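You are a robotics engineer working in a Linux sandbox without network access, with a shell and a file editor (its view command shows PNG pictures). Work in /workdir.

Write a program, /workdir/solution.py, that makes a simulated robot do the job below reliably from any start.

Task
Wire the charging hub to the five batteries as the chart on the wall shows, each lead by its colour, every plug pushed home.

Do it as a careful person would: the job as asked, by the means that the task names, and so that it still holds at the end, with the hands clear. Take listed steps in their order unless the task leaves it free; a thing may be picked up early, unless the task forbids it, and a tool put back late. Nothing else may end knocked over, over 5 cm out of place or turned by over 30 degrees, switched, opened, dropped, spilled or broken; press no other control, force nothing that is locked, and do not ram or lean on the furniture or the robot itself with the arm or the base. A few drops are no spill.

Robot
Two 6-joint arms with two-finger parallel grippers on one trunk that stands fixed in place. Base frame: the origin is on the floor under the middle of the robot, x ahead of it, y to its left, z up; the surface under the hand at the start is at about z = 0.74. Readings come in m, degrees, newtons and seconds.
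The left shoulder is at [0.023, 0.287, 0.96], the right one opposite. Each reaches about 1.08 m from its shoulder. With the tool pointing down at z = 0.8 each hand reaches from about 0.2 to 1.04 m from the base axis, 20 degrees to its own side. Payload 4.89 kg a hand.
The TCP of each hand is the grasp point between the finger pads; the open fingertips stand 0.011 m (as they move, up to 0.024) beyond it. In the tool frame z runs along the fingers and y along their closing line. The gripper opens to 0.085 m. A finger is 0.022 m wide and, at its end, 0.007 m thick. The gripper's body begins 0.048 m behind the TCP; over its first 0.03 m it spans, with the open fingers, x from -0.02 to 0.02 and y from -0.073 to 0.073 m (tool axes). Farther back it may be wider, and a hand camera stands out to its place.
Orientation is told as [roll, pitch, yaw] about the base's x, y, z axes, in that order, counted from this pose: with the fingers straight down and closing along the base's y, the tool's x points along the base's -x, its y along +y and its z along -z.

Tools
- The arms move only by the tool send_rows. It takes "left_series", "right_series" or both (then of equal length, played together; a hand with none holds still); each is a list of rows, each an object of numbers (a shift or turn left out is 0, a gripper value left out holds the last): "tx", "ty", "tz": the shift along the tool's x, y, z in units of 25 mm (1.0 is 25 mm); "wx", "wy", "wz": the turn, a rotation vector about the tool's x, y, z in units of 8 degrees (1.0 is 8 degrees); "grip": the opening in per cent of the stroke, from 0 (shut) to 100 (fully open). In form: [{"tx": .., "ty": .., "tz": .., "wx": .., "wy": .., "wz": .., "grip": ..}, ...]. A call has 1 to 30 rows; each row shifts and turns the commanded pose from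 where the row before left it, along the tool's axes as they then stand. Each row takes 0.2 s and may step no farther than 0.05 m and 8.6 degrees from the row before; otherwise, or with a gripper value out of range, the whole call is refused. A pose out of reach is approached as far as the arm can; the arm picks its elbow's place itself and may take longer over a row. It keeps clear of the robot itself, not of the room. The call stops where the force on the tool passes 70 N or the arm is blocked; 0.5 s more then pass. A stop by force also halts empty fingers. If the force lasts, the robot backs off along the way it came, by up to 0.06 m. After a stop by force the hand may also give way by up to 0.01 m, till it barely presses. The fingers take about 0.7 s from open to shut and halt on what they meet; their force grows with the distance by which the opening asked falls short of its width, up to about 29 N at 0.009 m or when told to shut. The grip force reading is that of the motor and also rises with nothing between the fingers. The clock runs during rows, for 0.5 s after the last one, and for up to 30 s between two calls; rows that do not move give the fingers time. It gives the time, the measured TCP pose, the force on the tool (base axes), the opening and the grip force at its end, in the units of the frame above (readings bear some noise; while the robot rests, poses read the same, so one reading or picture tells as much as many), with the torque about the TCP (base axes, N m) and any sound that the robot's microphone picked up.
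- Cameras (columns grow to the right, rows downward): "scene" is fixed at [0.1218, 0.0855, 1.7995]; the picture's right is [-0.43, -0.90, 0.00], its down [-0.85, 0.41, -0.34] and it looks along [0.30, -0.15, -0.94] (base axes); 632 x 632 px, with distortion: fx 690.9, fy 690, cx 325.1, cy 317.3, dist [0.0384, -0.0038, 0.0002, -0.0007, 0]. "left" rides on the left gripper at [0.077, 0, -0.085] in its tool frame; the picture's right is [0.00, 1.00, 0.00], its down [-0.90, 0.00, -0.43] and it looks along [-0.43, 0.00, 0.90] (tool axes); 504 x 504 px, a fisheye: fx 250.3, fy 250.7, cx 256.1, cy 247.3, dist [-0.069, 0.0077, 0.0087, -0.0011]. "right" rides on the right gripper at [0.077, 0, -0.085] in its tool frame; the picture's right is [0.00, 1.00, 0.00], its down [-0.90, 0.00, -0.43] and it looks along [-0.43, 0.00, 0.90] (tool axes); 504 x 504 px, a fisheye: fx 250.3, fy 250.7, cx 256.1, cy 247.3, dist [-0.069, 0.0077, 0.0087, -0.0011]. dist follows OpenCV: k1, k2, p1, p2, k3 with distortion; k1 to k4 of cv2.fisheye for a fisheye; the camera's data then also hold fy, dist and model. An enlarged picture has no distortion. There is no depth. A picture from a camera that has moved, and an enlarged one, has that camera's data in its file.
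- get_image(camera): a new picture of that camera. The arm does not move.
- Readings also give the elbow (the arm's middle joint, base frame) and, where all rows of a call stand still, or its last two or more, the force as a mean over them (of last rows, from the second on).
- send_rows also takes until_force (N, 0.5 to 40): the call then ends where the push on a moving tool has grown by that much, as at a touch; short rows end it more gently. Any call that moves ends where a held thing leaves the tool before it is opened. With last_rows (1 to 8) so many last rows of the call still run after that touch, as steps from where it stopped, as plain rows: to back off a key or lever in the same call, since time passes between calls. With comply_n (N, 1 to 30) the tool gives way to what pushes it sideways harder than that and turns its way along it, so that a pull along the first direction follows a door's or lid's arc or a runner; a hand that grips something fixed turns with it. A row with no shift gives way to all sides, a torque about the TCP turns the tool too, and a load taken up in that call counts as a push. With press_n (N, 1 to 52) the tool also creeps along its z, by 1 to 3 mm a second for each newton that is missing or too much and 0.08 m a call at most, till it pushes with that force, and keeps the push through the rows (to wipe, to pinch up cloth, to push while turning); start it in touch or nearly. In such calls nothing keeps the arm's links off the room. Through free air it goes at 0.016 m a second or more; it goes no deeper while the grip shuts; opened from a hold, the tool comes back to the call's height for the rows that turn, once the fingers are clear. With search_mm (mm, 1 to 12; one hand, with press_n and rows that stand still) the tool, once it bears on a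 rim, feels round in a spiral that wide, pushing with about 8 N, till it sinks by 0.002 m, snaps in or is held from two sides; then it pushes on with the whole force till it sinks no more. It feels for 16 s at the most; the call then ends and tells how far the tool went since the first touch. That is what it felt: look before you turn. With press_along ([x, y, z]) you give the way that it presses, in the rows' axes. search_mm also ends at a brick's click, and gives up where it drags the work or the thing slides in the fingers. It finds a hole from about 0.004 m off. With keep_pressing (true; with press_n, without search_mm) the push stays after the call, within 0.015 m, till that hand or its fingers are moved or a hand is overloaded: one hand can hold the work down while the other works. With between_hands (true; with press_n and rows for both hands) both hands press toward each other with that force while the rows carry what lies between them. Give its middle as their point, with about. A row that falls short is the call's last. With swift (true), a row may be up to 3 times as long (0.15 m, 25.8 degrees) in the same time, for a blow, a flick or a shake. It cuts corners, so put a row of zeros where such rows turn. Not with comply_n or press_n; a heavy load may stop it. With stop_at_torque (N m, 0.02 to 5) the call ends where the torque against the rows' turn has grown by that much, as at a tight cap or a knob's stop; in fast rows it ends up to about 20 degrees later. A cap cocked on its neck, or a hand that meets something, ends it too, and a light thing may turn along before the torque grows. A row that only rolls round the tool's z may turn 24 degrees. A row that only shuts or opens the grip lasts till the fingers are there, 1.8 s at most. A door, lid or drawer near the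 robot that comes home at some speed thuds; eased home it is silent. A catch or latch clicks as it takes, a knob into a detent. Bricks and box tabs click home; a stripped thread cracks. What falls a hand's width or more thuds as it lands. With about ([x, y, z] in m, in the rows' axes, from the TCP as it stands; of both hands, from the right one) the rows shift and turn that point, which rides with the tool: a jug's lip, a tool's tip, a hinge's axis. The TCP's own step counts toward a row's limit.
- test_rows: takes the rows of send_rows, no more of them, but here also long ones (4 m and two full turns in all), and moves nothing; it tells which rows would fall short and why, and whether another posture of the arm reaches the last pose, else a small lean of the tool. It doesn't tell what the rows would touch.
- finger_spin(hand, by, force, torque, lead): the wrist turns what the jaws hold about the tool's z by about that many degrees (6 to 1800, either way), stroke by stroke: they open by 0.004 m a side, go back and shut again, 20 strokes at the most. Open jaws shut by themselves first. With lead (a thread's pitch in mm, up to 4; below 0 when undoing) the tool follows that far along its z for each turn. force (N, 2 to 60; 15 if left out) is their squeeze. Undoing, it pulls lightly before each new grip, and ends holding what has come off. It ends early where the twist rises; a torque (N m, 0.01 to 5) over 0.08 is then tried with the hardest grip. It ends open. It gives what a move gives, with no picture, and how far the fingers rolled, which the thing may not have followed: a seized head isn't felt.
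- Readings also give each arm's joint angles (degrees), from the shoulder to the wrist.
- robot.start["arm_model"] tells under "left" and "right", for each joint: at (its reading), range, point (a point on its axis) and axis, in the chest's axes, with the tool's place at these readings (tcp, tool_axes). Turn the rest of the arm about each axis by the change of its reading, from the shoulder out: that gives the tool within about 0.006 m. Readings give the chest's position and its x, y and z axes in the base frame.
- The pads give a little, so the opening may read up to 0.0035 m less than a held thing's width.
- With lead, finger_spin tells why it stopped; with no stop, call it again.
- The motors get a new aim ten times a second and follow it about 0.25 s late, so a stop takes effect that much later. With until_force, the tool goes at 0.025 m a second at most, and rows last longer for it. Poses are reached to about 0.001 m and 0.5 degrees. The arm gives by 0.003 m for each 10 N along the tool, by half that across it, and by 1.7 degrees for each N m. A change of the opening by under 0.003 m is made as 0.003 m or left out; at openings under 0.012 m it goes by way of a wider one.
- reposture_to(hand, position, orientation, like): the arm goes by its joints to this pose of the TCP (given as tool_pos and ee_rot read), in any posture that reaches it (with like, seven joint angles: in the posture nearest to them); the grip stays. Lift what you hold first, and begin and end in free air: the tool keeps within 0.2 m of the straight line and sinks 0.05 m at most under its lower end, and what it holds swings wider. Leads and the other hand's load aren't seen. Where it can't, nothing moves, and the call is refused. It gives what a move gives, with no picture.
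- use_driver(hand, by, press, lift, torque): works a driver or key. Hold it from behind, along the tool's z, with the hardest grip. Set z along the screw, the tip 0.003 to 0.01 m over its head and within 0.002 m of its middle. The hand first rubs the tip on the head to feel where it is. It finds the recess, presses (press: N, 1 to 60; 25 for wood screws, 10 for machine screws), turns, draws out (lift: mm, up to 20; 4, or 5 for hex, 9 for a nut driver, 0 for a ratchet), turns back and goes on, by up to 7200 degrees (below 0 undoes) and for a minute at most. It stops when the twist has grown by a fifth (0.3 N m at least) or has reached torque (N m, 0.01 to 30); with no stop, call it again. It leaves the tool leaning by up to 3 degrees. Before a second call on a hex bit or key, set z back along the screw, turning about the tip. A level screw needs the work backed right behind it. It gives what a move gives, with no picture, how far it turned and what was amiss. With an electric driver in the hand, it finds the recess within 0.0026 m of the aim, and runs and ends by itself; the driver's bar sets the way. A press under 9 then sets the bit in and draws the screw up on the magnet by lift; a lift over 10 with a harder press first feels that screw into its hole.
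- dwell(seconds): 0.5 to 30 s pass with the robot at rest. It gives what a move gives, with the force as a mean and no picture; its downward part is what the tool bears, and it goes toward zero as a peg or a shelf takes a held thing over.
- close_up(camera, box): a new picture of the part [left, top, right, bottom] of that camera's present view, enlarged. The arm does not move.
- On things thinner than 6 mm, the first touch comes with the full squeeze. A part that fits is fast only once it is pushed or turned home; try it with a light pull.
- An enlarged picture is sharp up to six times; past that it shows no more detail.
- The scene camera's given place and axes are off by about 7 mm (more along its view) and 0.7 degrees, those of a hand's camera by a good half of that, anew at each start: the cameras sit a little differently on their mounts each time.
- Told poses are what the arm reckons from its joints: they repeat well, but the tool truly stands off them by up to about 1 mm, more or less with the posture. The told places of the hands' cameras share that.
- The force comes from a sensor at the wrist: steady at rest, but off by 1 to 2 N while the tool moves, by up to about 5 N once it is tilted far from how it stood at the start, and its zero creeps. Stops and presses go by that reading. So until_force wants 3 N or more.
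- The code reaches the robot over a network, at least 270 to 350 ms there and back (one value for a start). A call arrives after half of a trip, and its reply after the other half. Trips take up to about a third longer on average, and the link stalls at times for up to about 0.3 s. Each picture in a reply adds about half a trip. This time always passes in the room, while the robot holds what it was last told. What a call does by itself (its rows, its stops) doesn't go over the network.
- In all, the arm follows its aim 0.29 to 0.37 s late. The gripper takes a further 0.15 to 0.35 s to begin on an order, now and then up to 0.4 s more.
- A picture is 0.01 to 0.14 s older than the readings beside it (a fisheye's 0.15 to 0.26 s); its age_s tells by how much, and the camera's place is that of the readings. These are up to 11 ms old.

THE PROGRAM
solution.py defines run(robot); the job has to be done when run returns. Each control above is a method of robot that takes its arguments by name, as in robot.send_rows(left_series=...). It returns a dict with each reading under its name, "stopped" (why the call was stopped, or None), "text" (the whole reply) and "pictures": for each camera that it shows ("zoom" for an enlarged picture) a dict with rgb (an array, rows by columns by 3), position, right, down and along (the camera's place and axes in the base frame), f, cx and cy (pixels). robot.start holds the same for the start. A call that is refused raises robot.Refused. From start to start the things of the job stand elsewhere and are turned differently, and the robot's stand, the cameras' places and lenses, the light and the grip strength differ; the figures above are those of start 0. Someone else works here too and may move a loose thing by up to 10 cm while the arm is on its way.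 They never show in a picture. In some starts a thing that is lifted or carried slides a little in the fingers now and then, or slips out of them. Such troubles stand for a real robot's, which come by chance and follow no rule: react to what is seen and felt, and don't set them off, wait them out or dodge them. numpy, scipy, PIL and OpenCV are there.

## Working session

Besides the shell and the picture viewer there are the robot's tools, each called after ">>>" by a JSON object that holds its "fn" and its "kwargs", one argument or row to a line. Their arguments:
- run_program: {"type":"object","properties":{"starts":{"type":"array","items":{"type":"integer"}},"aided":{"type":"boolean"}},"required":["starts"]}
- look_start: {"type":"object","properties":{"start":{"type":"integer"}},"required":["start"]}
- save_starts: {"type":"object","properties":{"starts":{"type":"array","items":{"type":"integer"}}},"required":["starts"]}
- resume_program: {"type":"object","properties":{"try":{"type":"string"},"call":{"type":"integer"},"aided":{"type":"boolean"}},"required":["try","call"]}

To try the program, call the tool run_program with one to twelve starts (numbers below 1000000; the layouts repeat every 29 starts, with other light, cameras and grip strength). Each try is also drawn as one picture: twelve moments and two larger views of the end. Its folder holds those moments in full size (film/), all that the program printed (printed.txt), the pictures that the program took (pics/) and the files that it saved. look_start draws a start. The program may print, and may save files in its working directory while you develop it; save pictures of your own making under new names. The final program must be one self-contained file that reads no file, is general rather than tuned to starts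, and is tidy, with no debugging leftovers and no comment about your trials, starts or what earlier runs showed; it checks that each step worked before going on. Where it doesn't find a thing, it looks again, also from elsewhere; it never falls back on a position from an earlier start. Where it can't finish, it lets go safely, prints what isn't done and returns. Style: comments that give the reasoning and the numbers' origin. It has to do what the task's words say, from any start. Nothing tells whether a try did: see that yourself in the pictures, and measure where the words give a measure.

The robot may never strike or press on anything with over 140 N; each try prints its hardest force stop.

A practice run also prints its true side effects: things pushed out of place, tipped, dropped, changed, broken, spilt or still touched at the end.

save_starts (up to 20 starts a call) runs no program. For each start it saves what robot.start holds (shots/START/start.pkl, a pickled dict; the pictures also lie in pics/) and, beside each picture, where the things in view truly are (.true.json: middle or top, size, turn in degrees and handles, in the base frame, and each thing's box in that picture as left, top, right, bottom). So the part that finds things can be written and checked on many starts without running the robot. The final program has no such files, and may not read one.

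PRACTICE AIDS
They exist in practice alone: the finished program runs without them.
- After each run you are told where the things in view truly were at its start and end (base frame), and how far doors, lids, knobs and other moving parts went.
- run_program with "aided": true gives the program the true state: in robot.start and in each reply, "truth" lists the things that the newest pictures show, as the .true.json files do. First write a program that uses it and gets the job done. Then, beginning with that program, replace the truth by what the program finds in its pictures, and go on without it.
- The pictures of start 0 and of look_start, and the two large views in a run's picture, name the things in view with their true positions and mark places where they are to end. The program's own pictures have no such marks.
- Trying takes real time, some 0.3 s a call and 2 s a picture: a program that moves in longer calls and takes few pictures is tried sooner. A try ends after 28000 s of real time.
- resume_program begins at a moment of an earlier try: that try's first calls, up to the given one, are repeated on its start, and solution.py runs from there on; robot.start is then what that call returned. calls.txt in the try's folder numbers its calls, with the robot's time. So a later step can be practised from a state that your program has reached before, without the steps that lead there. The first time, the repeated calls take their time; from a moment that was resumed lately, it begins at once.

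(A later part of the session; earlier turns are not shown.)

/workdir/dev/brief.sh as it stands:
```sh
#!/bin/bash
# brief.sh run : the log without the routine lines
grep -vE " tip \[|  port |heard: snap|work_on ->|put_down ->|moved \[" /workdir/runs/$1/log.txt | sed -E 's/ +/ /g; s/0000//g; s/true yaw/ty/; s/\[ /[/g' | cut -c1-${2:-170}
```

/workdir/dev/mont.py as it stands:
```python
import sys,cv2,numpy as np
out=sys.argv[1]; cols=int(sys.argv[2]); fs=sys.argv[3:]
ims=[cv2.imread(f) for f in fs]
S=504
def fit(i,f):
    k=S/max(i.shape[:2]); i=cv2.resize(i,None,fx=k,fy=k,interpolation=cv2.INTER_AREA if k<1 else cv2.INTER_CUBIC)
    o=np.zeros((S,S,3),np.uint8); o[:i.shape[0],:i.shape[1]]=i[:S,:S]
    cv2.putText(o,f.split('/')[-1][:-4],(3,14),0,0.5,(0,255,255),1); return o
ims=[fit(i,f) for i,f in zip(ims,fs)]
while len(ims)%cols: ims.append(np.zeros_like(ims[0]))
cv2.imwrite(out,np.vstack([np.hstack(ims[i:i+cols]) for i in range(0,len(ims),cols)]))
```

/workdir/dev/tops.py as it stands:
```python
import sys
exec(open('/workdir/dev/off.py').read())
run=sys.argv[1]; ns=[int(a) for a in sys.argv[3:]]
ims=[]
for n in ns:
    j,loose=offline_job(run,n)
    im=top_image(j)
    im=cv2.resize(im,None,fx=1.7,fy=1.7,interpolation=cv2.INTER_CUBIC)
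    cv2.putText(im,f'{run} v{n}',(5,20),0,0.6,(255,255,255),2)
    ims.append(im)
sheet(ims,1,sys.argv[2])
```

View /workdir/v/a.png

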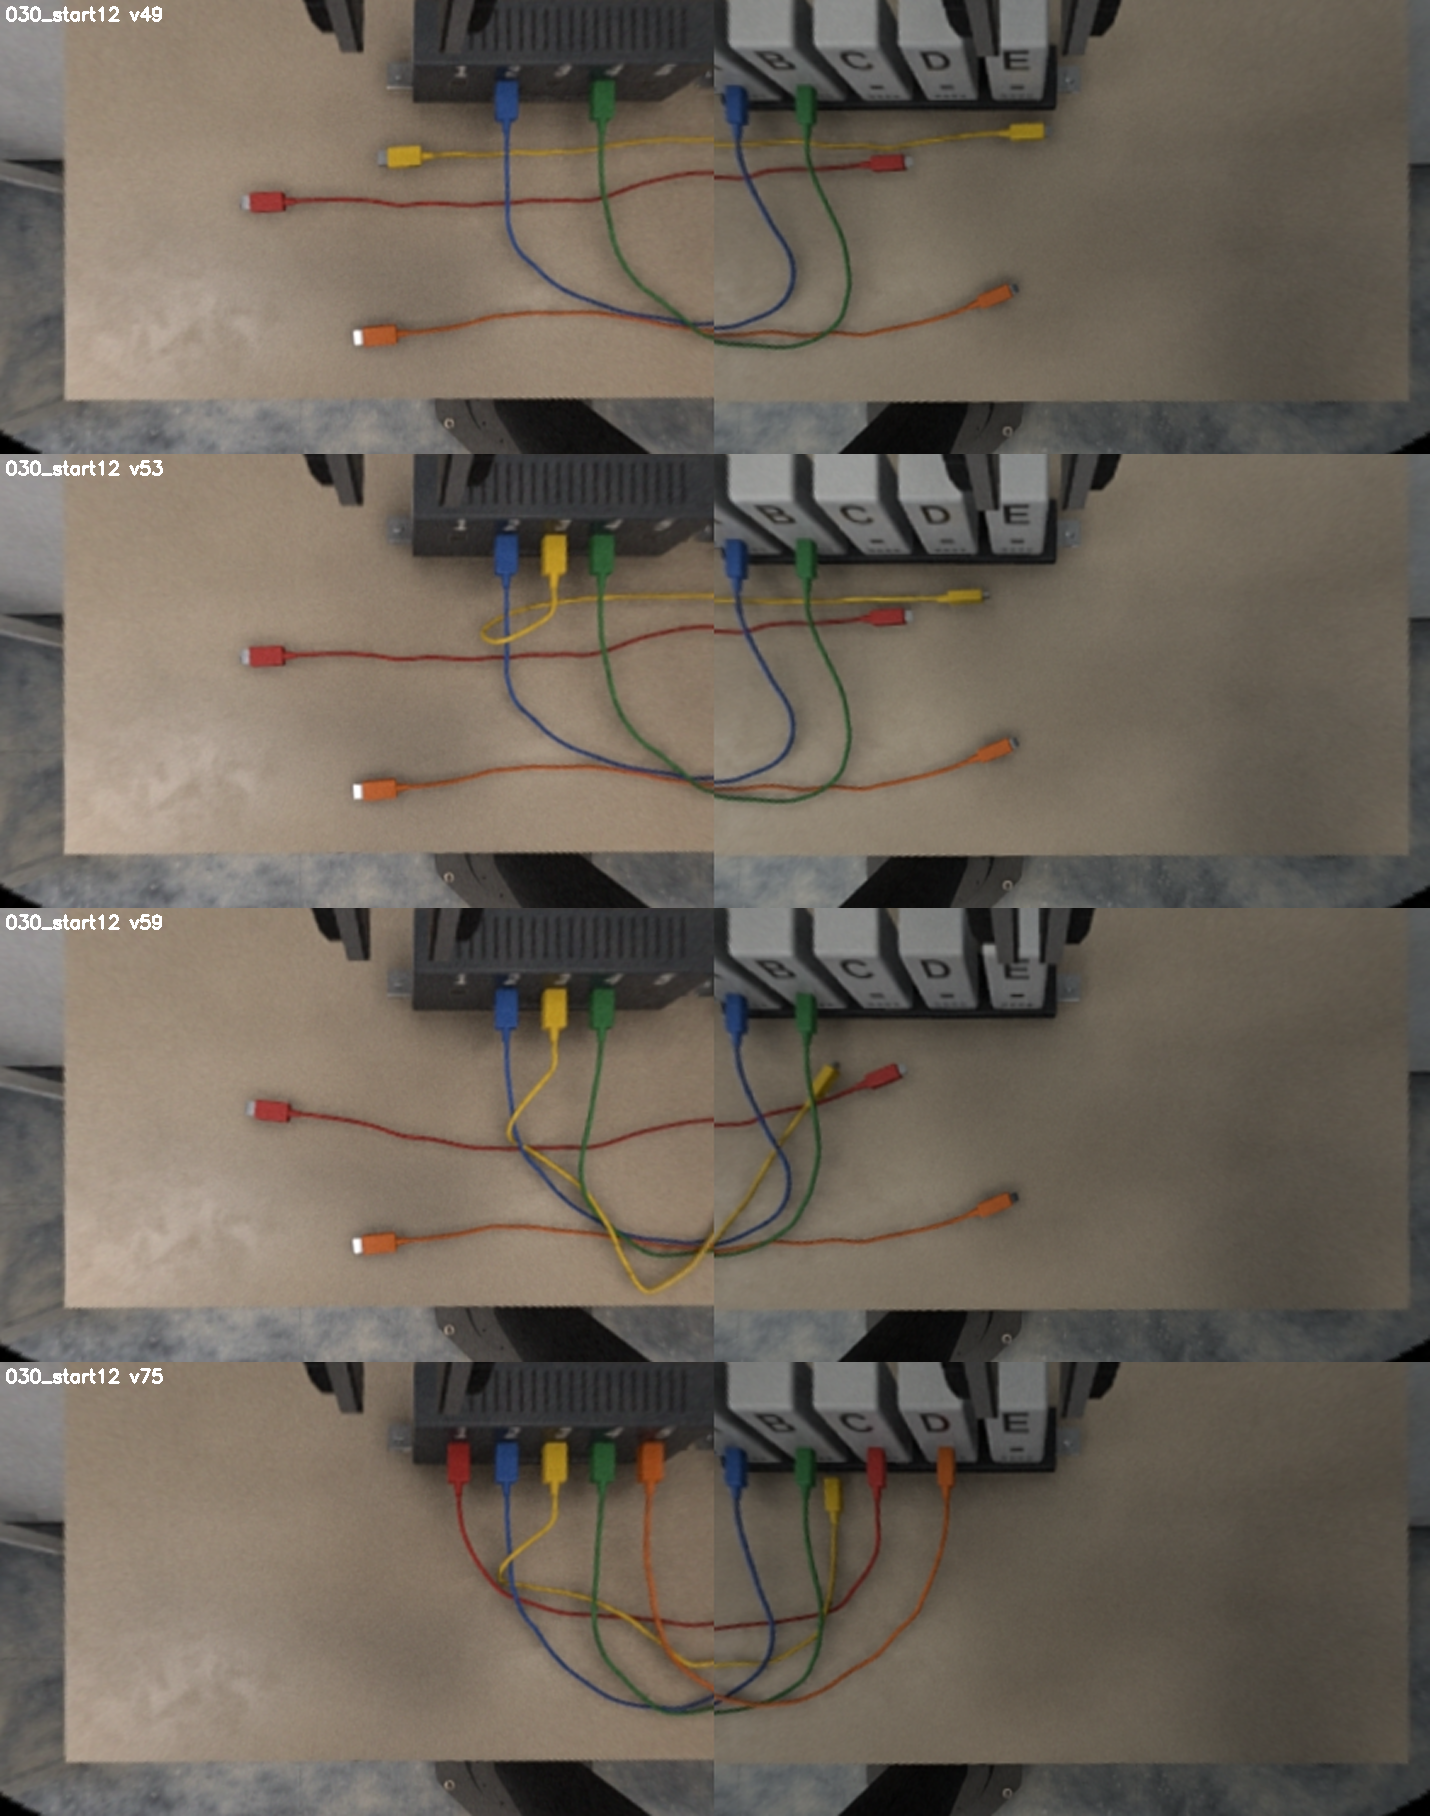

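```bash
cd /workdir; for r in 24 21; do echo "=== $r"; dev/brief.sh 030_start$r 170 | grep -vE "carry ->|touch_down|light ->|close ->|plug_in (left|right)|work_on|-> False|find_"; done
```

```text
=== 24
 32 37.2 survey v021 real 154 rW(-46,310,84) rS(-42,-238,-90) oW(-171,414,93) oS(-125,-132,-84) yW(-36,246,75) yS(-90,-291,-75) gW(-140,233,99) gS(-47,-307,-81) bW(-225,2
 35 44.1 loose v022_examine <yellow wide [505.9 249.4 744.6] a[73.8 -0.2 -1.1]> 0.8900 err [-0.2 1.9 -0.4] ty 74. tilt 88 (0.7400, 0.7500)
 38 48.8 survey v024 real 180 rW(-46,310,84) rS(-42,-238,-87) oW(-171,414,93) oS(-125,-132,-84) yW(-36,246,75) yS(-90,-291,-75) gW(-140,234,99) gS(-47,-307,-81) bW(-225,2
 41 55.9 loose v025_examine <red small [501.3 -237.7 744.6] a[-87.6 0.4 -0.3]> 0.8800 err [0.2 1.3 0.6] ty -87. tilt 90 (0.7400, 0.7490)
 44 60.8 survey v027 real 214 rW(-46,310,84) rS(-41,-238,-87) oW(-171,414,93) oS(-124,-131,-84) yW(-37,246,75) yS(-89,-291,-75) gW(-140,234,99) gS(-47,-307,-81) bW(-225,2
 44 60.8 move_aside <yellow wide [505.2 246. 746.2] a[75. 0. 0.]>
 47 68.2 loose v028_examine <yellow wide [505.1 246.9 744.6] a[75.5 -0. 7. ]> 0.7300 err [-1.1 -0.6 -0.5] ty 74. tilt 88 (0.7400, 0.7500)
 53 82.2 drag_out <yellow wide [505.2 246. 746.2] a[75. 0. 0.]>
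 56 87.7 loose v029_examine <yellow wide [506.3 247.1 744.6] a[90.8 0. -0.1]> 0.9000 err [0.3 0.6 0.6] ty 91. tilt 90 (0.7400, 0.7490)
 62 104.1 drag_out -> True
 65 106.0 survey v031 real 333 rW(-69,308,81) rS(-41,-237,-87) oW(-171,414,96) oS(-124,-131,-84) yW(-63,245,93) yS(-89,-293,-78) gW(-140,234,99) gS(-46,-307,-81) bW(-225,
 65 106.0 move_aside <red small [500.4 -237.3 746.2] a[-87. 0. -0.]>
 65 106.0 drag_out <red small [500.4 -237.3 746.2] a[-87. 0. -0.]>
 68 110.8 loose v032_examine <red small [501.8 -237.4 744.6] a[-87.8 -0. 0.4]> 0.8900 err [0.7 0.6 0.6] ty -87. tilt 90 (0.7400, 0.7490)
 74 127.2 drag_out -> True
 77 129.1 survey v034 real 401 rW(-69,308,81) rS(-68,-237,-90) oW(-171,413,93) oS(-125,-131,-87) yW(-63,245,96) yS(-89,-293,-78) gW(-140,234,99) gS(-54,-305,-63) bW(-225,
 80 136.4 loose v035_examine <yellow wide [478.6 248.6 744.6] a[93.9 -0.1 -1.7]> 0.9000 err [-1.3 2.1 0.7] ty 94. tilt 90 (0.7400, 0.7490)
 97 168.9 plug_in -> True
 100 171.0 survey v038 real 510 rW(-70,308,87) rS(-68,-237,-90) oW(-171,414,96) oS(-125,-131,-87) yS(-89,-297,-87) gW(-140,233,99) gS(-54,-305,-66) bW(-225,232,93) bS(-18
 103 177.8 loose v039_examine <blue wide [315.8 233.8 744.6] a[94.4 0.2 -0.6]> 0.8900 err [-0.1 1.3 0.6] ty 94. tilt 90 (0.7400, 0.7490)
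 118 209.0 plug_in -> True
 121 211.1 survey v042 real 588 rW(-71,309,93) rS(-68,-237,-90) oW(-171,414,93) oS(-125,-131,-87) yS(-89,-297,-87) gW(-140,234,99) gS(-54,-305,-66) bS(-185,-278,-93) 
 124 218.2 loose v043_examine <blue small [357.1 -279.6 744.6] a[-92. -0.1 0.2]> 0.8700 err [1.2 0.4 0.6] ty -92. tilt 90 (0.7400, 0.7490)
 140 249.3 plug_in -> True
 143 251.8 survey v046 real 700 rW(-70,309,87) rS(-67,-237,-87) oW(-172,414,96) oS(-124,-131,-84) yS(-89,-297,-87) gW(-140,234,99) gS(-54,-305,-66) 
 146 258.7 loose v047_examine <green wide [400.7 236.2 744.6] a[99.8 -0. -0.5]> 0.8900 err [-1.2 1.7 0.6] ty 100. tilt 90 (0.7400, 0.7490)
 163 292.5 plug_in -> True
 166 294.7 survey v050 real 825 rW(-70,309,87) rS(-67,-237,-87) oW(-171,414,96) oS(-124,-131,-84) yS(-89,-297,-90) gS(-64,-295,-72) 
 169 300.5 loose v051_examine <green small [479. -294.2 744.6] a[-73.3 -0. -1.1]> 0.8800 err [0.5 1.8 0.6] ty -73. tilt 90 (0.7400, 0.7490)
 172 304.8 survey v053 real 839 rW(-71,309,93) rS(-68,-237,-87) oW(-171,414,93) oS(-124,-131,-84) yS(-89,-297,-87) gS(-65,-295,-75) 
 175 311.1 loose v054_examine <red wide [471.2 310.9 744.6] a[89.8 0. -0.1]> 0.8900 err [-0.8 1.4 0.6] ty 90. tilt 90 (0.7400, 0.7490)
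 190 342.0 plug_in -> True
 193 343.9 survey v057 real 917 rS(-65,-219,-90) oW(-172,414,96) oS(-124,-131,-84) yS(-89,-297,-87) gS(-65,-295,-75) 
 193 343.9 move_aside <green small [477.2 -294.9 746.2] a[-75. 0. -0.]>
 196 349.6 loose v058_examine <green small [479.6 -294.1 744.6] a[-73.9 -0.1 -0.5]> 0.8700 err [1. 1.9 0.6] ty -73. tilt 90 (0.7400, 0.7490)
 202 360.4 put_down right <green small [-3.8 0. -23.6] a[-0. -0.2 -20.4]> <green small [479.6 -294.1 744.6] a[-73.9 -0.1 -0.5]>
 208 378.4 move_aside -> True
 211 382.7 survey v060 real 1050 rS(-64,-219,-90) oW(-171,414,93) oS(-128,-132,-93) yS(-82,-322,-87) gS(-130,-340,-102) 
 214 389.1 loose v061_examine <yellow small [461.3 -321.8 744.6] a[-88.2 -0.1 -1. ]> 0.8800 err [1.2 1.2 0.6] ty -88. tilt 90 (0.7400, 0.7490)
 230 424.3 plug_in -> True
 233 426.1 survey v064 real 1175 rS(-65,-219,-90) oW(-171,414,93) oS(-128,-131,-93) gS(-130,-336,-96) 
 236 431.9 loose v065_examine <red small [478.1 -218.5 744.6] a[-91.1 -0. -1.2]> 0.8800 err [1.1 1.5 0.6] ty -91. tilt 90 (0.7400, 0.7490)
 252 467.0 plug_in -> True
 255 469.1 survey v068 real 1321 oW(-171,414,96) oS(-127,-131,-93) gS(-130,-336,-96) 
 258 475.3 loose v069_examine <orange wide [369.9 417. 744.6] a[94.5 -0. 0.4]> 0.8900 err [-1.1 1.5 0.6] ty 95. tilt 90 (0.7400, 0.7490)
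 273 506.6 plug_in -> True
 276 509.1 survey v072 real 1448 oS(-127,-131,-93) gS(-130,-336,-96) 
 279 515.0 loose v073_examine <orange small [414.4 -129.9 753.1] a[-88.1 84.4 -32. ]> 0.7400 err [-0.6 2.8 10.1] ty -84. tilt 90 (0.7400, 0.7490)
 282 521.4 survey v075 real 1475 oS(-127,-131,-93) gS(-130,-336,-96) 
 282 521.4 move_aside <orange small [414.6 -130.8 746.2] a[-93. 0. -0.]>
 282 521.4 drag_out <orange small [414.6 -130.8 746.2] a[-93. 0. -0.]>
 282 521.4 tow <orange small [414.6 -130.8 746.2] a[-93. 0. -0.]>
 [call 292 t 542.8] ['heard: pop']
 292 542.8 FORCE STOP tow left <[306.7 -22.8 785.7] [-43.5 0.3 0.1]> <[225.7 -66. 772.2] [-18.9 0. 0. ]> [-0.5 -0.1 -0.2]
 294 546.3 tow -> True
 298 549.2 survey v079 real 1568 oS(-137,-135,-51) gS(-129,-327,-96) bW(-49,156,36) 
 300 549.2 survey v081 real 1573 oS(-137,-135,-51) gS(-129,-327,-96) bW(-49,156,36) 
 300 549.2 move_aside <blue wide [492.8 156.3 746.2] a[36. 0. 0.]>
 300 549.2 drag_out <blue wide [492.8 156.3 746.2] a[36. 0. 0.]>
 300 549.2 tow <blue wide [492.8 156.3 746.2] a[36. 0. 0.]>
 311 574.4 tow -> True
 314 577.0 survey v084 real 1636 oS(-137,-136,-51) gS(-129,-327,-96) MISSING
 317 582.2 loose v085_examine <orange small [405.3 -135.4 744.6] a[-51.1 -0.1 -0.4]> 0.8200 err [0.1 1.2 0.6] ty -51. tilt 90 (0.7400, 0.7490)
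 334 612.7 plug_in -> True
 337 614.7 survey v088 real 1714 gS(-127,-326,-102) bW(-127,74,-21) 
 340 620.9 loose v089_examine <green small [416. -326. 744.6] a[-102.2 -0.1 -0.1]> 0.8800 err [1.4 1. 0.6] ty -102. tilt 90 (0.7400, 0.7490)
 355 652.1 plug_in -> True
 358 654.3 survey v092 real 1806 MISSING
 361 657.7 survey v094 real 1812 bW(-275,37,54) 
 368 668.3 survey v097 real 1826 MISSING
 371 671.7 survey v099 real 1832 bW(-274,37,54) 
 378 681.9 survey v102 real 1847 MISSING
 381 685.5 survey v104 real 1854 bW(-281,30,-138) 
 381 685.5 move_aside <blue wide [260.6 30.2 746.2] a[-138. 0. -0.]>
 385 694.7 drag_out <blue wide [260.6 30.2 746.2] a[-138. 0. -0.]>
 385 694.7 tow <blue wide [260.6 30.2 746.2] a[-138. 0. -0.]>
 396 726.7 tow -> True
 399 730.1 survey v108 real 1959 bW(-105,248,-33) 
 402 734.7 loose v109_examine <blue wide [438. 247.5 744.6] a[-33.9 0.1 0.5]> 0.8900 err [0.5 0.8 0.6] ty -34. tilt 90 (0.7400, 0.7490)
 417 763.3 plug_in -> True
 417 763.3 inspect
 429 767.8 plug_in_again <blue small [527.5 -46.4 775.2] a[-18.9 0.5 0.1]>
 437 789.6 plug_in_again -> None
 437 789.6 inspect
 449 794.0 plug_in_again <blue small [527.4 -46.7 775.4] a[-18.5 0.2 -0.5]>
 457 816.4 plug_in_again -> None
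 457 816.4 inspect
 469 820.9 plug_in_again <blue small [527.5 -46.2 775.3] a[-19.2 0.4 0.4]>
 [call 478 t 846.4] ['heard: pop']
 487 863.4 plug_in -> True
 487 863.4 plug_in_again -> None
 487 863.4 inspect
 499 868.6 inspect -> True
=== 21
 32 35.0 survey v021 real 148 rW(-45,281,93) rS(-18,-266,-87) oW(-215,186,93) oS(-102,-341,-63) yW(-63,134,93) yS(-74,-410,-93) gW(-142,178,93) gS(-116,-368,-90) bW(-236,
 35 42.1 loose v022_examine <yellow wide [378.8 137.5 744.8] a[93.9 0. -0.3]> 0.8900 err [-0.2 1. 0.8] ty 94. tilt 90 (0.7400, 0.7490)
 51 73.1 plug_in -> True
 54 75.2 survey v025 real 261 rW(-45,281,93) rS(-19,-266,-87) oW(-215,187,96) oS(-101,-341,-60) yS(-75,-376,-84) gW(-142,179,93) gS(-116,-368,-90) bW(-236,88,99) bS(-151,
 57 81.4 loose v026_examine <green wide [300.2 181. 744.7] a[92.5 0. 0. ]> 0.9000 err [-0.7 0.5 0.7] ty 93. tilt 90 (0.7400, 0.7490)
 72 111.6 plug_in -> True
 75 113.8 survey v029 real 363 rW(-45,281,93) rS(-18,-266,-87) oW(-215,187,93) oS(-101,-341,-63) yS(-75,-376,-84) gS(-116,-368,-90) bW(-236,88,99) bS(-151,-453,-81) 
 77 113.8 survey v031 real 371 rW(-45,281,93) rS(-18,-266,-87) oW(-215,187,93) oS(-101,-341,-63) yS(-75,-376,-84) gS(-116,-368,-90) bW(-236,88,99) bS(-151,-453,-81) 
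 80 121.9 loose v032_examine <red wide [397.7 283.1 744.8] a[92.2 0.1 0.2]> 0.8900 err [-0.3 0.6 0.8] ty 92. tilt 90 (0.7400, 0.7490)
 95 151.7 plug_in -> True
 98 153.7 survey v035 real 453 rS(-19,-258,-90) oW(-216,187,96) oS(-101,-341,-63) yS(-75,-376,-84) gS(-116,-368,-90) bW(-236,88,99) bS(-151,-453,-81) 
 98 153.7 move_aside <red small [423.2 -258.4 746.3] a[-90. 0. -0.]>
 98 153.7 drag_out <red small [423.2 -258.4 746.3] a[-90. 0. -0.]>
 101 158.5 loose v036_examine <red small [423.8 -258.4 744.7] a[-89.3 0. 1. ]> 0.8800 err [1.7 1.6 0.7] ty -89. tilt 90 (0.7400, 0.7490)
 107 172.6 drag_out -> True
 110 174.3 survey v038 real 489 rS(-40,-259,-90) oW(-215,186,96) oS(-101,-341,-63) yS(-75,-376,-84) gS(-116,-368,-90) bW(-236,88,99) bS(-151,-453,-81) 
 113 180.8 loose v039_examine <red small [401.6 -259.5 744.7] a[-90.1 0.5 -0.7]> 0.8700 err [0.6 0.5 0.7] ty -90. tilt 90 (0.7400, 0.7490)
 153 248.1 plug_in -> True
 156 250.1 survey v045 real 708 oW(-215,186,93) oS(-101,-341,-63) yS(-75,-374,-84) gS(-116,-368,-90) bW(-236,88,99) bS(-151,-453,-81) 
 159 255.1 loose v046_examine <orange small [341.9 -342. 744.7] a[-62.8 -0. -1.8]> 0.8800 err [1. 0.7 -0.2] ty -63. tilt 88 (0.7400, 0.7510)
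 162 259.5 survey v048 real 724 oW(-215,186,96) oS(-101,-341,-63) yS(-75,-374,-84) gS(-116,-368,-90) bW(-236,88,99) bS(-152,-453,-81) 
 162 259.5 move_aside <orange small [340.3 -340.8 746.3] a[-63. 0. -0.]>
 162 259.5 drag_out <orange small [340.3 -340.8 746.3] a[-63. 0. -0.]>
 162 259.5 tow <orange small [340.3 -340.8 746.3] a[-63. 0. -0.]>
 171 274.8 tow -> True
 174 278.3 survey v051 real 754 oW(-215,187,93) oS(-101,-341,-63) yS(-75,-374,-84) gS(-116,-368,-90) bW(-236,88,99) bS(-151,-453,-81) 
 177 283.3 loose v052_examine <orange small [342.1 -342.2 744.7] a[-62.8 -0. -2.1]> 0.8800 err [1.1 0.5 -0.2] ty -63. tilt 88 (0.7400, 0.7510)
 180 287.5 survey v054 real 769 oW(-215,186,93) oS(-101,-341,-63) yS(-75,-374,-84) gS(-116,-368,-90) bW(-236,88,99) bS(-151,-453,-81) 
 183 293.9 loose v055_examine <blue wide [206.2 89.9 744.7] a[98.8 0. -0.2]> 0.9000 err [-0.7 0.4 0.7] ty 99. tilt 90 (0.7400, 0.7490)
 198 323.1 plug_in -> True
 201 325.0 survey v058 real 837 oW(-216,187,96) oS(-101,-341,-63) yS(-75,-374,-84) gS(-116,-368,-90) bS(-163,-337,-90) 
 204 331.0 loose v059_examine <blue small [278.8 -336.9 744.7] a[-91. -1. 0.8]> 0.8600 err [0.9 1.1 0.7] ty -91. tilt 90 (0.7400, 0.7490)
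 229 373.1 plug_in -> True
 232 375.5 survey v063 real 982 oW(-215,186,93) oS(-101,-341,-63) yS(-75,-374,-84) gS(-116,-368,-90) 
 232 375.5 move_aside <orange small [340.6 -341. 746.3] a[-63. 0. -0.]>
 232 375.5 drag_out <orange small [340.6 -341. 746.3] a[-63. 0. -0.]>
 232 375.5 tow <orange small [340.6 -341. 746.3] a[-63. 0. -0.]>
 241 390.6 tow -> True
 244 394.2 survey v066 real 1025 oW(-215,186,96) oS(-101,-341,-63) yS(-75,-374,-84) gS(-116,-368,-90) 
 247 399.0 loose v067_examine <orange small [342. -341.9 744.7] a[-62.8 0.1 -1.7]> 0.8800 err [1.1 0.9 -0.2] ty -63. tilt 88 (0.7400, 0.7510)
 250 403.3 survey v069 real 1044 oW(-215,186,93) oS(-101,-341,-63) yS(-75,-374,-84) gS(-116,-368,-90) 
 253 409.2 loose v070_examine <orange wide [227. 188.8 744.7] a[95.2 -0. 0.2]> 0.8900 err [-0.9 0.3 0.7] ty 95. tilt 90 (0.7400, 0.7490)
 268 438.1 plug_in -> True
 271 440.4 survey v073 real 1146 oS(-98,-346,-60) yS(-75,-374,-84) gS(-116,-368,-90) 
 274 446.1 loose v074_examine <green small [326.6 -368.9 744.7] a[-89.5 -0.6 -0.1]> 0.8700 err [1.6 1.1 0.7] ty -89. tilt 90 (0.7400, 0.7490)
 277 450.5 survey v076 real 1167 oS(-98,-346,-60) yS(-75,-374,-84) gS(-116,-368,-90) 
 277 450.5 move_aside <green small [325.9 -367.5 746.3] a[-90. 0. -0.]>
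 280 457.0 loose v077_examine <green small [326.2 -368.6 744.7] a[-89.5 -0.4 1.2]> 0.7800 err [1.2 1.4 0.7] ty -89. tilt 90 (0.7400, 0.7490)
 [call 284 t 465.4] STOPPED stopped in row 1 (right hand): the held thing left the tool; the commanded pose is now the measured one
 286 468.6 drag_out <green small [325.9 -367.5 746.3] a[-90. 0. -0.]>
 286 468.6 tow <green small [325.9 -367.5 746.3] a[-90. 0. -0.]>
 298 491.8 tow -> True
 301 495.3 survey v080 real 1316 oS(-113,-244,-42) yS(-67,-373,-81) gS(-133,-252,-84) 
 304 500.7 loose v081_examine <yellow small [375.5 -374.1 744.7] a[-80.6 -0. -1.5]> 0.8700 err [1.2 0.8 0.8] ty -80. tilt 90 (0.7400, 0.7490)
 320 533.8 plug_in -> True
 323 535.5 survey v084 real 1448 oS(-119,-240,-33) gS(-134,-255,-75) 
 326 540.7 loose v085_examine <green small [307.7 -255.4 744.7] a[-75.7 -0.1 -1. ]> 0.8800 err [1.2 0.5 0.8] ty -76. tilt 90 (0.7400, 0.7490)
 329 544.7 survey v087 real 1466 oS(-119,-240,-33) gS(-134,-255,-78) 
 329 544.7 move_aside <green small [307.6 -255. 746.3] a[-78. 0. -0.]>
 329 544.7 drag_out <green small [307.6 -255. 746.3] a[-78. 0. -0.]>
 329 544.7 tow <green small [307.6 -255. 746.3] a[-78. 0. -0.]>
 341 568.9 tow -> True
 344 572.0 survey v090 real 1542 oS(-159,-154,-27) gS(-178,-165,-69) 
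 344 572.0 move_aside <orange small [282.5 -153.7 746.3] a[-27. 0. -0.]>
 347 576.5 loose v091_examine <orange small [284.3 -153.7 744.7] a[-26.6 0.8 -1. ]> 0.8100 err [1.6 1.2 -1.2] ty -26. tilt 85 (0.7390, 0.7520)
 353 586.7 put_down right <orange small [-0.7 0. -21.2] a[-0. 0.3 -1.1]> <orange small [284.3 -153.7 744.7] a[-26.6 0.8 -1. ]>
 359 606.9 move_aside -> True
 362 611.8 survey v093 real 1630 oS(-85,-400,-93) gS(-182,-176,-66) 
 365 616.8 loose v094_examine <green small [259.7 -177.4 744.7] a[-66.9 -0.1 -0.3]> 0.8600 err [0.9 0.4 0.7] ty -67. tilt 90 (0.7400, 0.7490)
 388 655.0 plug_in -> True
 391 657.1 survey v098 real 1720 oS(-85,-400,-93) 
 394 662.9 loose v099_examine <orange small [358.2 -401.8 744.7] a[-93.6 -0. -0.9]> 0.8800 err [1.3 1.2 0.8] ty -93. tilt 90 (0.7400, 0.7490)
 409 692.0 plug_in -> True
 409 692.0 inspect
 421 696.0 inspect -> True
```

```bash
cd /workdir; for r in 14 16 17 18 22 25 26 28; do echo "=== $r"; dev/brief.sh 030_start$r 150 | grep -E "survey|STOP|pop|move_aside -> True|drag_out -> True|tow -> True|tip_over r|plug_in -> False" | sed -E 's/real [0-9]+//; s/^ ?[0-9]+ [0-9.]+ //' ; done
```

```text
=== 14
survey v021  rW(-10,350,78) rS(-120,-186,-102) oW(-222,376,87) oS(-242,-169,-93) yW(-22,217,78) yS(-102,-324,-96) gW(-149,153,93) gS(
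survey v025  rW(-10,350,78) rS(-120,-186,-102) oW(-222,377,87) oS(-242,-168,-93) yW(-22,217,78) yS(-102,-324,-96) gS(-116,-389,-87) b
survey v029  rW(-33,256,78) oW(-222,376,87) oS(-242,-169,-90) yW(-22,217,78) yS(-102,-324,-96) gS(-115,-390,-84) bW(-201,114,96) bS(
survey v032  rW(-33,256,78) oW(-222,376,87) oS(-242,-169,-93) yW(-22,217,78) yS(-101,-323,-96) gS(-115,-389,-87) bW(-201,114,93) bS(
survey v036  rW(-33,256,78) oW(-222,376,87) oS(-242,-168,-93) yW(-21,217,75) yS(-101,-322,-96) bW(-201,114,93) bS(-178,-432,-87) 
survey v039  rW(-33,256,78) oW(-222,376,87) oS(-242,-169,-93) yW(-22,217,78) yS(-101,-322,-96) bW(-201,114,96) bS(-178,-432,-87) 
move_aside -> True
survey v042  rW(-86,238,96) oW(-222,376,87) oS(-242,-168,-93) yW(-22,213,75) yS(-102,-325,-96) bW(-201,114,93) bS(-178,-432,-87) 
survey v044  rW(-86,238,96) oW(-222,376,87) oS(-242,-168,-93) yW(-22,213,75) yS(-102,-325,-96) bW(-201,114,93) bS(-178,-432,-87) 
drag_out -> True
survey v047  rW(-86,239,96) oW(-222,376,87) oS(-242,-168,-93) yW(-52,214,75) yS(-102,-327,-96) bW(-201,114,93) bS(-178,-432,-87) 
survey v051  rW(-86,239,96) oW(-222,377,87) oS(-242,-169,-93) yS(-100,-322,-99) bW(-202,115,93) bS(-178,-432,-87) 
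survey v055  rW(-86,238,90) oW(-222,376,87) oS(-242,-168,-93) bW(-201,114,93) bS(-178,-432,-87) 
survey v059  oW(-222,376,87) oS(-242,-168,-93) bW(-201,114,93) bS(-178,-432,-87) 
survey v063  oW(-222,376,87) oS(-242,-168,-93) bS(-185,-322,-90) 
survey v067  oW(-222,376,87) oS(-242,-168,-90) 
survey v071  oW(-213,188,96) 
=== 16
survey v021  rW(-63,299,93) rS(-48,-245,-99) oW(-143,357,87) oS(-177,-188,-93) yW(-33,232,93) yS(-12,-313,-93) gW(-139,98,102) gS(-19
survey v025  rW(-63,299,93) rS(-48,-245,-99) oW(-142,357,87) oS(-177,-188,-93) yW(-33,232,93) yS(-12,-313,-96) gS(-25,-409,-75) bW(-2
survey v027  rW(-63,299,93) rS(-48,-245,-99) oW(-142,357,87) oS(-177,-188,-93) yW(-33,231,93) yS(-12,-313,-93) gS(-25,-409,-75) bW(-2
survey v031  rW(-63,299,93) rS(-48,-246,-99) oW(-143,357,87) oS(-178,-188,-90) yW(-33,231,93) yS(-11,-313,-93) bW(-214,110,96) bS(-1
survey v035  rW(-59,258,96) oW(-142,357,87) oS(-179,-188,-93) yW(-33,231,93) yS(-12,-313,-93) bW(-214,110,93) bS(-183,-435,-87) 
drag_out -> True
survey v038  rW(-59,258,96) oW(-142,357,87) oS(-179,-188,-93) yW(-33,231,93) yS(-21,-313,-93) bW(-214,110,93) bS(-183,-436,-87) 
survey v042  rW(-60,258,99) oW(-143,357,87) oS(-179,-188,-93) yS(-19,-308,-99) bW(-214,111,93) bS(-183,-436,-87) 
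survey v046  oW(-142,357,84) oS(-179,-188,-90) yS(-18,-310,-99) bW(-214,110,96) bS(-183,-436,-87) 
survey v048  oW(-143,357,87) oS(-179,-188,-90) yS(-18,-310,-99) bW(-214,111,93) bS(-183,-436,-87) 
drag_out -> True
survey v051  oW(-143,357,87) oS(-179,-188,-90) yS(-38,-311,-99) bW(-214,110,96) bS(-183,-435,-87) 
survey v053  oW(-143,357,87) oS(-179,-188,-90) yS(-38,-311,-99) bW(-214,110,93) bS(-183,-435,-87) 
survey v057  oW(-143,356,87) oS(-179,-188,-90) yS(-38,-310,-99) bS(-189,-328,-93) 
survey v061  oW(-142,356,87) oS(-201,-179,-78) yS(-38,-310,-99) 
move_aside -> True
survey v065  oW(-142,356,87) oS(-201,-179,-78) yS(-85,-330,-96) 
survey v069  oW(-159,194,87) yS(-85,-330,-96) 
survey v073  yS(-85,-330,-96) 
=== 17
survey v021  rW(-107,368,93) rS(-48,-174,-84) oW(-202,405,99) oS(-175,-139,-93) yW(-69,294,84) yS(-113,-252,-96) gW(-43,379,81) gS(-1
survey v025  rW(-108,368,96) rS(-48,-174,-84) oW(-202,405,99) oS(-174,-139,-90) yW(-68,295,84) yS(-114,-252,-96) gW(-44,378,81) bW(-2
survey v029  rW(-108,368,93) rS(-48,-174,-81) oW(-202,405,99) oS(-174,-139,-90) yS(-113,-245,-96) gW(-44,378,81) bW(-208,244,99) bS(
survey v033  rW(-108,368,93) rS(-48,-175,-81) oW(-202,405,99) oS(-174,-139,-90) yS(-113,-245,-96) bW(-208,244,99) bS(-180,-304,-87) 
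survey v037  rW(-107,358,93) rS(-50,-180,-60) oW(-201,405,99) oS(-175,-139,-93) bW(-207,244,99) bS(-179,-304,-87) 
survey v041  rW(-108,342,90) oW(-201,404,99) oS(-174,-139,-90) bW(-208,244,99) bS(-179,-304,-87) 
 [call 148 t 253.6] STOPPED stopped in row 1 (left hand): the held thing left the tool; the commanded pose is now the measured one
survey v045  oW(-201,405,96) oS(-174,-139,-90) bW(-208,244,99) bS(-179,-304,-87) 
survey v049  oW(-196,289,93) bW(-208,244,96) bS(-180,-304,-87) 
survey v053  bW(-209,244,96) bS(-180,-304,-87) 
survey v057  bS(-190,-221,-81) 
=== 18
survey v022  rW(-137,386,99) rS(-36,-150,-84) oW(-154,313,84) oS(-196,-227,-93) yW(-49,276,84) yS(-72,-265,-90) gW(-224,319,93) gS(-1
survey v024  rW(-137,385,102) rS(-36,-150,-84) oW(-154,312,84) oS(-196,-227,-96) yW(-49,276,84) yS(-72,-265,-90) gW(-224,319,93) gS(-
survey v028  rW(-137,385,102) rS(-36,-150,-84) oW(-154,313,84) oS(-196,-227,-93) yW(-49,276,87) yS(-72,-265,-90) gW(-224,315,99) bW(-
survey v032  rW(-137,385,102) rS(-36,-150,-84) oW(-154,312,84) oS(-196,-227,-96) yW(-46,259,81) gW(-224,315,99) bW(-66,233,78) bS(-1
survey v035  rW(-138,385,102) rS(-36,-150,-84) oW(-154,312,84) oS(-196,-228,-96) yW(-46,259,81) gW(-224,315,99) bW(-66,233,78) bS(-1
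 [call 93 t 146.2] STOPPED stopped in row 1 (left hand): the held thing left the tool; the commanded pose is now the measured one
move_aside -> True
survey v038  rW(-137,386,99) rS(-37,-151,-72) oW(-154,312,84) oS(-196,-228,-96) yW(-131,161,129) gW(-224,315,99) bW(-78,238,84) bS(
survey v042  rW(-137,386,102) rS(-37,-151,-72) oW(-154,313,84) oS(-197,-228,-96) yW(-148,184,114) gW(-224,316,102) bS(-182,-235,-96
survey v046  rW(-138,386,102) rS(-59,-138,-51) oW(-155,313,84) oS(-197,-228,-93) gW(-224,316,99) bS(-182,-235,-99) 
survey v050  rW(-138,386,102) rS(-59,-139,-54) oW(-155,311,84) oS(-197,-228,-93) bS(-182,-235,-99) 
move_aside -> True
survey v053  rW(-138,416,87) rS(-84,-111,-57) oW(-154,311,81) oS(-197,-227,-93) bS(-182,-226,-93) 
survey v056  rW(-138,415,87) rS(-84,-111,-57) oW(-154,311,81) oS(-197,-228,-93) bS(-182,-227,-93) 
survey v060  rW(-137,340,87) oW(-155,311,81) oS(-197,-228,-93) bS(-182,-219,-81) 
survey v063  rW(-137,340,90) oW(-155,311,81) oS(-197,-228,-90) bS(-182,-219,-81) 
move_aside -> True
survey v066  rW(-99,325,93) oW(-155,301,84) oS(-197,-229,-90) bS(-183,-219,-81) 
survey v070  rW(-99,325,93) oS(-197,-233,-87) bS(-183,-219,-81) 
survey v074  oS(-197,-232,-87) bS(-183,-219,-81) 
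survey v077  oS(-197,-232,-84) bS(-183,-219,-81) 
tow -> True
survey v080  oS(-196,-232,-84) bS(-155,-172,-126) 
survey v084  oS(-196,-232,-84) 
move_aside -> True
survey v087  oS(-129,-277,-96) 
=== 22
survey v021  rW(-165,303,96) rS(-235,-239,-96) oW(-223,277,99) oS(-129,-262,-78) yW(-34,83,87) yS(-63,-462,-90) gW(-231,145,87) gS(-1
survey v025  rW(-165,303,96) rS(-236,-238,-99) oW(-222,277,99) oS(-129,-262,-78) yW(-34,83,87) yS(-64,-462,-90) gW(-231,145,87) gS(-1
survey v027  rW(-165,303,96) rS(-236,-239,-99) oW(-222,277,99) oS(-129,-262,-78) yW(-34,83,87) yS(-64,-462,-90) gW(-231,145,87) gS(-1
drag_out -> True
survey v030  rW(-166,303,96) rS(-236,-239,-96) oW(-223,278,99) oS(-129,-262,-78) yW(-63,84,87) yS(-64,-462,-87) gW(-231,145,87) gS(-1
survey v034  rW(-166,303,96) rS(-236,-239,-99) oW(-223,277,99) oS(-129,-262,-78) yS(-66,-427,-84) gW(-231,145,87) gS(-148,-391,-81) 
survey v038  rW(-165,303,96) rS(-236,-239,-99) oW(-222,278,99) oS(-129,-262,-78) yS(-66,-427,-84) gW(-230,146,90) gS(-147,-397,-81)
survey v045  rW(-165,302,96) rS(-236,-238,-96) oW(-199,145,99) yS(-66,-427,-81) gW(-230,145,90) gS(-147,-397,-81) 
survey v049  rW(-166,304,93) rS(-236,-239,-96) yS(-66,-427,-81) gW(-230,145,93) gS(-147,-396,-84) 
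survey v054  rW(-166,303,93) rS(-236,-239,-93) yS(-66,-427,-84) gW(-230,147,90) 
survey v058  rW(-166,303,93) rS(-236,-239,-93) gW(-231,147,93) 
survey v062  rW(-166,303,93) rS(-236,-239,-93) 
survey v066  rS(-238,-245,-90) 
=== 25
survey v021  rW(-73,274,90) rS(-65,-275,-90) oW(-234,269,90) oS(-236,-279,-90) yW(-15,198,84) yS(-46,-349,-93) gW(-185,110,114) gS(-9
survey v025  rW(-73,274,90) rS(-65,-275,-90) oW(-234,269,90) oS(-236,-279,-93) yW(-30,93,81) gW(-185,110,117) gS(-95,-425,-84) bW(-12
survey v027  rW(-73,274,90) rS(-65,-275,-90) oW(-234,268,90) oS(-236,-279,-90) yW(-30,93,81) gW(-185,110,117) gS(-95,-425,-84) bW(-12
drag_out -> True
survey v030  rW(-73,275,90) rS(-65,-275,-90) oW(-234,269,90) oS(-236,-279,-93) yW(-58,94,84) gW(-185,110,114) gS(-95,-426,-87) bW(-12
survey v034  rW(-73,275,90) rS(-65,-275,-90) oW(-234,269,90) oS(-236,-279,-93) gW(-186,110,117) gS(-95,-426,-87) bW(-125,225,87) bS(
survey v038  rW(-77,208,84) oW(-234,269,90) oS(-236,-279,-90) gW(-186,110,117) gS(-95,-426,-84) bW(-125,225,90) bS(-134,-325,-90) 
survey v042  oW(-234,268,90) oS(-236,-279,-90) gW(-186,110,114) gS(-95,-426,-87) bW(-125,225,90) bS(-134,-325,-90) 
survey v046  oW(-234,268,90) oS(-236,-280,-90) gW(-187,112,114) gS(-95,-426,-84) bW(-125,221,90) 
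survey v050  oW(-234,269,90) oS(-236,-280,-90) gW(-195,109,93) gS(-95,-426,-84) 
survey v054  oW(-234,269,90) oS(-236,-279,-90) gS(-95,-424,-84) 
survey v058  oW(-234,269,90) oS(-236,-279,-90) 
plug_in -> False
survey v061  oW(-228,324,72) oS(-172,-189,-87) 
survey v065  oW(-209,137,96) 
=== 26
survey v021  rW(-16,98,90) rS(-18,-450,-90) oW(-205,282,93) oS(-197,-264,-87) yW(-96,215,93) yS(-80,-333,-87) gW(-134,148,93) gS(-118
survey v023  rW(-16,99,90) rS(-18,-450,-90) oW(-205,282,93) oS(-197,-264,-90) yW(-96,215,93) yS(-80,-333,-87) gW(-134,148,93) gS(-118
survey v027  rW(-16,99,90) rS(-18,-450,-90) oW(-205,283,93) oS(-197,-264,-90) yW(-96,215,93) yS(-80,-333,-87) gS(-116,-409,-93) bW(-2
survey v031  rW(-16,99,90) rS(-18,-450,-90) oW(-205,282,93) oS(-198,-263,-84) yW(-96,215,93) yS(-80,-333,-87) bW(-237,113,96) bS(-20
survey v035  rW(-16,99,90) rS(-18,-450,-90) oW(-205,283,93) oS(-198,-263,-84) yW(-95,97,87) bW(-237,113,96) bS(-201,-433,-87) 
survey v039  rW(-16,99,87) rS(-18,-450,-90) oW(-205,283,93) oS(-198,-263,-84) bW(-237,114,93) bS(-201,-434,-87) 
drag_out -> True
survey v042  rW(-33,98,93) rS(-18,-450,-90) oW(-205,283,93) oS(-198,-263,-84) bW(-236,113,93) bS(-202,-434,-87) 
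 [call 145 t 236.5] STOPPED stopped in row 3 (right hand): the held thing left the tool; the commanded pose is now the measured one
plug_in -> False
survey v045  rW(-33,97,93) rS(-18,-450,-90) oW(-204,286,93) oS(-200,-259,-90) bW(-236,113,93) bS(-202,-433,-87) 
survey v047  rW(-33,97,93) rS(-18,-450,-90) oW(-204,286,93) oS(-200,-259,-87) bW(-236,113,93) bS(-202,-434,-87) 
drag_out -> True
survey v050  rW(-63,98,96) rS(-17,-447,-90) oW(-204,286,93) oS(-200,-259,-87) bW(-237,114,96) bS(-202,-433,-87) 
survey v054  rW(-63,98,96) rS(-17,-447,-90) oW(-203,136,93) bW(-236,114,96) bS(-201,-434,-87) 
survey v058  rW(-63,98,93) rS(-17,-447,-90) bW(-237,114,96) bS(-201,-434,-87) 
survey v062  rS(-27,-349,-72) bW(-237,114,96) bS(-201,-434,-87) 
survey v064  rS(-27,-349,-72) bW(-236,113,96) bS(-201,-434,-87) 
tow -> True
survey v067  rS(-86,-256,-33) bW(-236,114,93) bS(-201,-434,-87) 
survey v071  bW(-236,114,93) bS(-201,-434,-87) 
survey v075  bS(-209,-364,-87) 
=== 28
survey v021  rW(-156,217,96) rS(-107,-328,-84) oW(-110,202,99) oS(-185,-324,-96) yW(-39,38,84) yS(-110,-503,-99) gW(-67,120,84) gS(-2
survey v024  rW(-156,217,96) rS(-107,-328,-84) oW(-110,202,99) oS(-185,-325,-96) yW(-38,39,84) yS(-110,-503,-99) gW(-66,120,81) gS(-2
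drag_out -> True
survey v027  rW(-156,217,96) rS(-107,-328,-84) oW(-110,202,96) oS(-185,-324,-99) yW(-65,40,87) yS(-110,-504,-99) gW(-68,120,81) gS(-2
survey v031  rW(-155,217,93) rS(-108,-328,-87) oW(-110,202,99) oS(-185,-325,-96) yS(-106,-483,-96) gW(-68,120,84) gS(-29,-425,-87) b
survey v033  rW(-156,217,96) rS(-108,-328,-87) oW(-110,202,99) oS(-185,-325,-96) yS(-106,-483,-96) gW(-67,120,84) gS(-29,-425,-87) b
drag_out -> True
survey v036  rW(-155,217,93) rS(-108,-329,-87) oW(-110,202,96) oS(-185,-325,-96) yS(-106,-484,-96) gW(-68,120,84) gS(-58,-426,-90) b
survey v040  rW(-156,217,96) rS(-108,-329,-87) oW(-110,202,99) oS(-185,-325,-96) yS(-106,-484,-96) gW(-66,120,90) bW(-200,68,90) bS
survey v044  rW(-155,217,93) rS(-106,-329,-81) oW(-110,202,99) oS(-185,-325,-96) gW(-65,122,96) bW(-200,68,90) bS(-218,-480,-93) 
survey v048  rW(-156,217,96) rS(-106,-329,-84) oW(-109,202,96) oS(-186,-327,-90) bW(-200,68,90) bS(-218,-480,-93) 
survey v052  rW(-155,217,96) rS(-106,-331,-75) oW(-123,107,84) bW(-200,68,90) bS(-218,-480,-93) 
survey v056  rW(-157,213,90) rS(-100,-323,-78) bW(-201,68,90) bS(-218,-480,-93) 
survey v060  rW(-157,214,87) rS(-100,-323,-78) bS(-215,-425,-96) 
survey v064  rW(-157,213,90) rS(-101,-323,-81) 
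survey v068  rW(-157,155,93) 
```

```bash
cd /workdir; python dev/tops.py 030_start19 v/a.png 21 61 66 72; python dev/tops.py 030_start24 v/b.png 21 72 79 84; python dev/mont.py v/c.png 3 runs/030_start21/v046*.jpg runs/030_start21/v074*.jpg runs/030_start21/v085*.jpg runs/030_start24/v073*.jpg runs/030_start24/v022*.jpg runs/030_start24/v051*.jpg
```

```text
Traceback (most recent call last):
  File "/workdir/dev/tops.py", line 6, in <module>
    j,loose=offline_job(run,n)
            ~~~~~~~~~~~^^^^^^^
  File "<string>", line 23, in offline_job
IndexError: list index out of range
Traceback (most recent call last):
  File "/workdir/dev/tops.py", line 6, in <module>
    j,loose=offline_job(run,n)
            ~~~~~~~~~~~^^^^^^^
  File "<string>", line 23, in offline_job
IndexError: list index out of range
```

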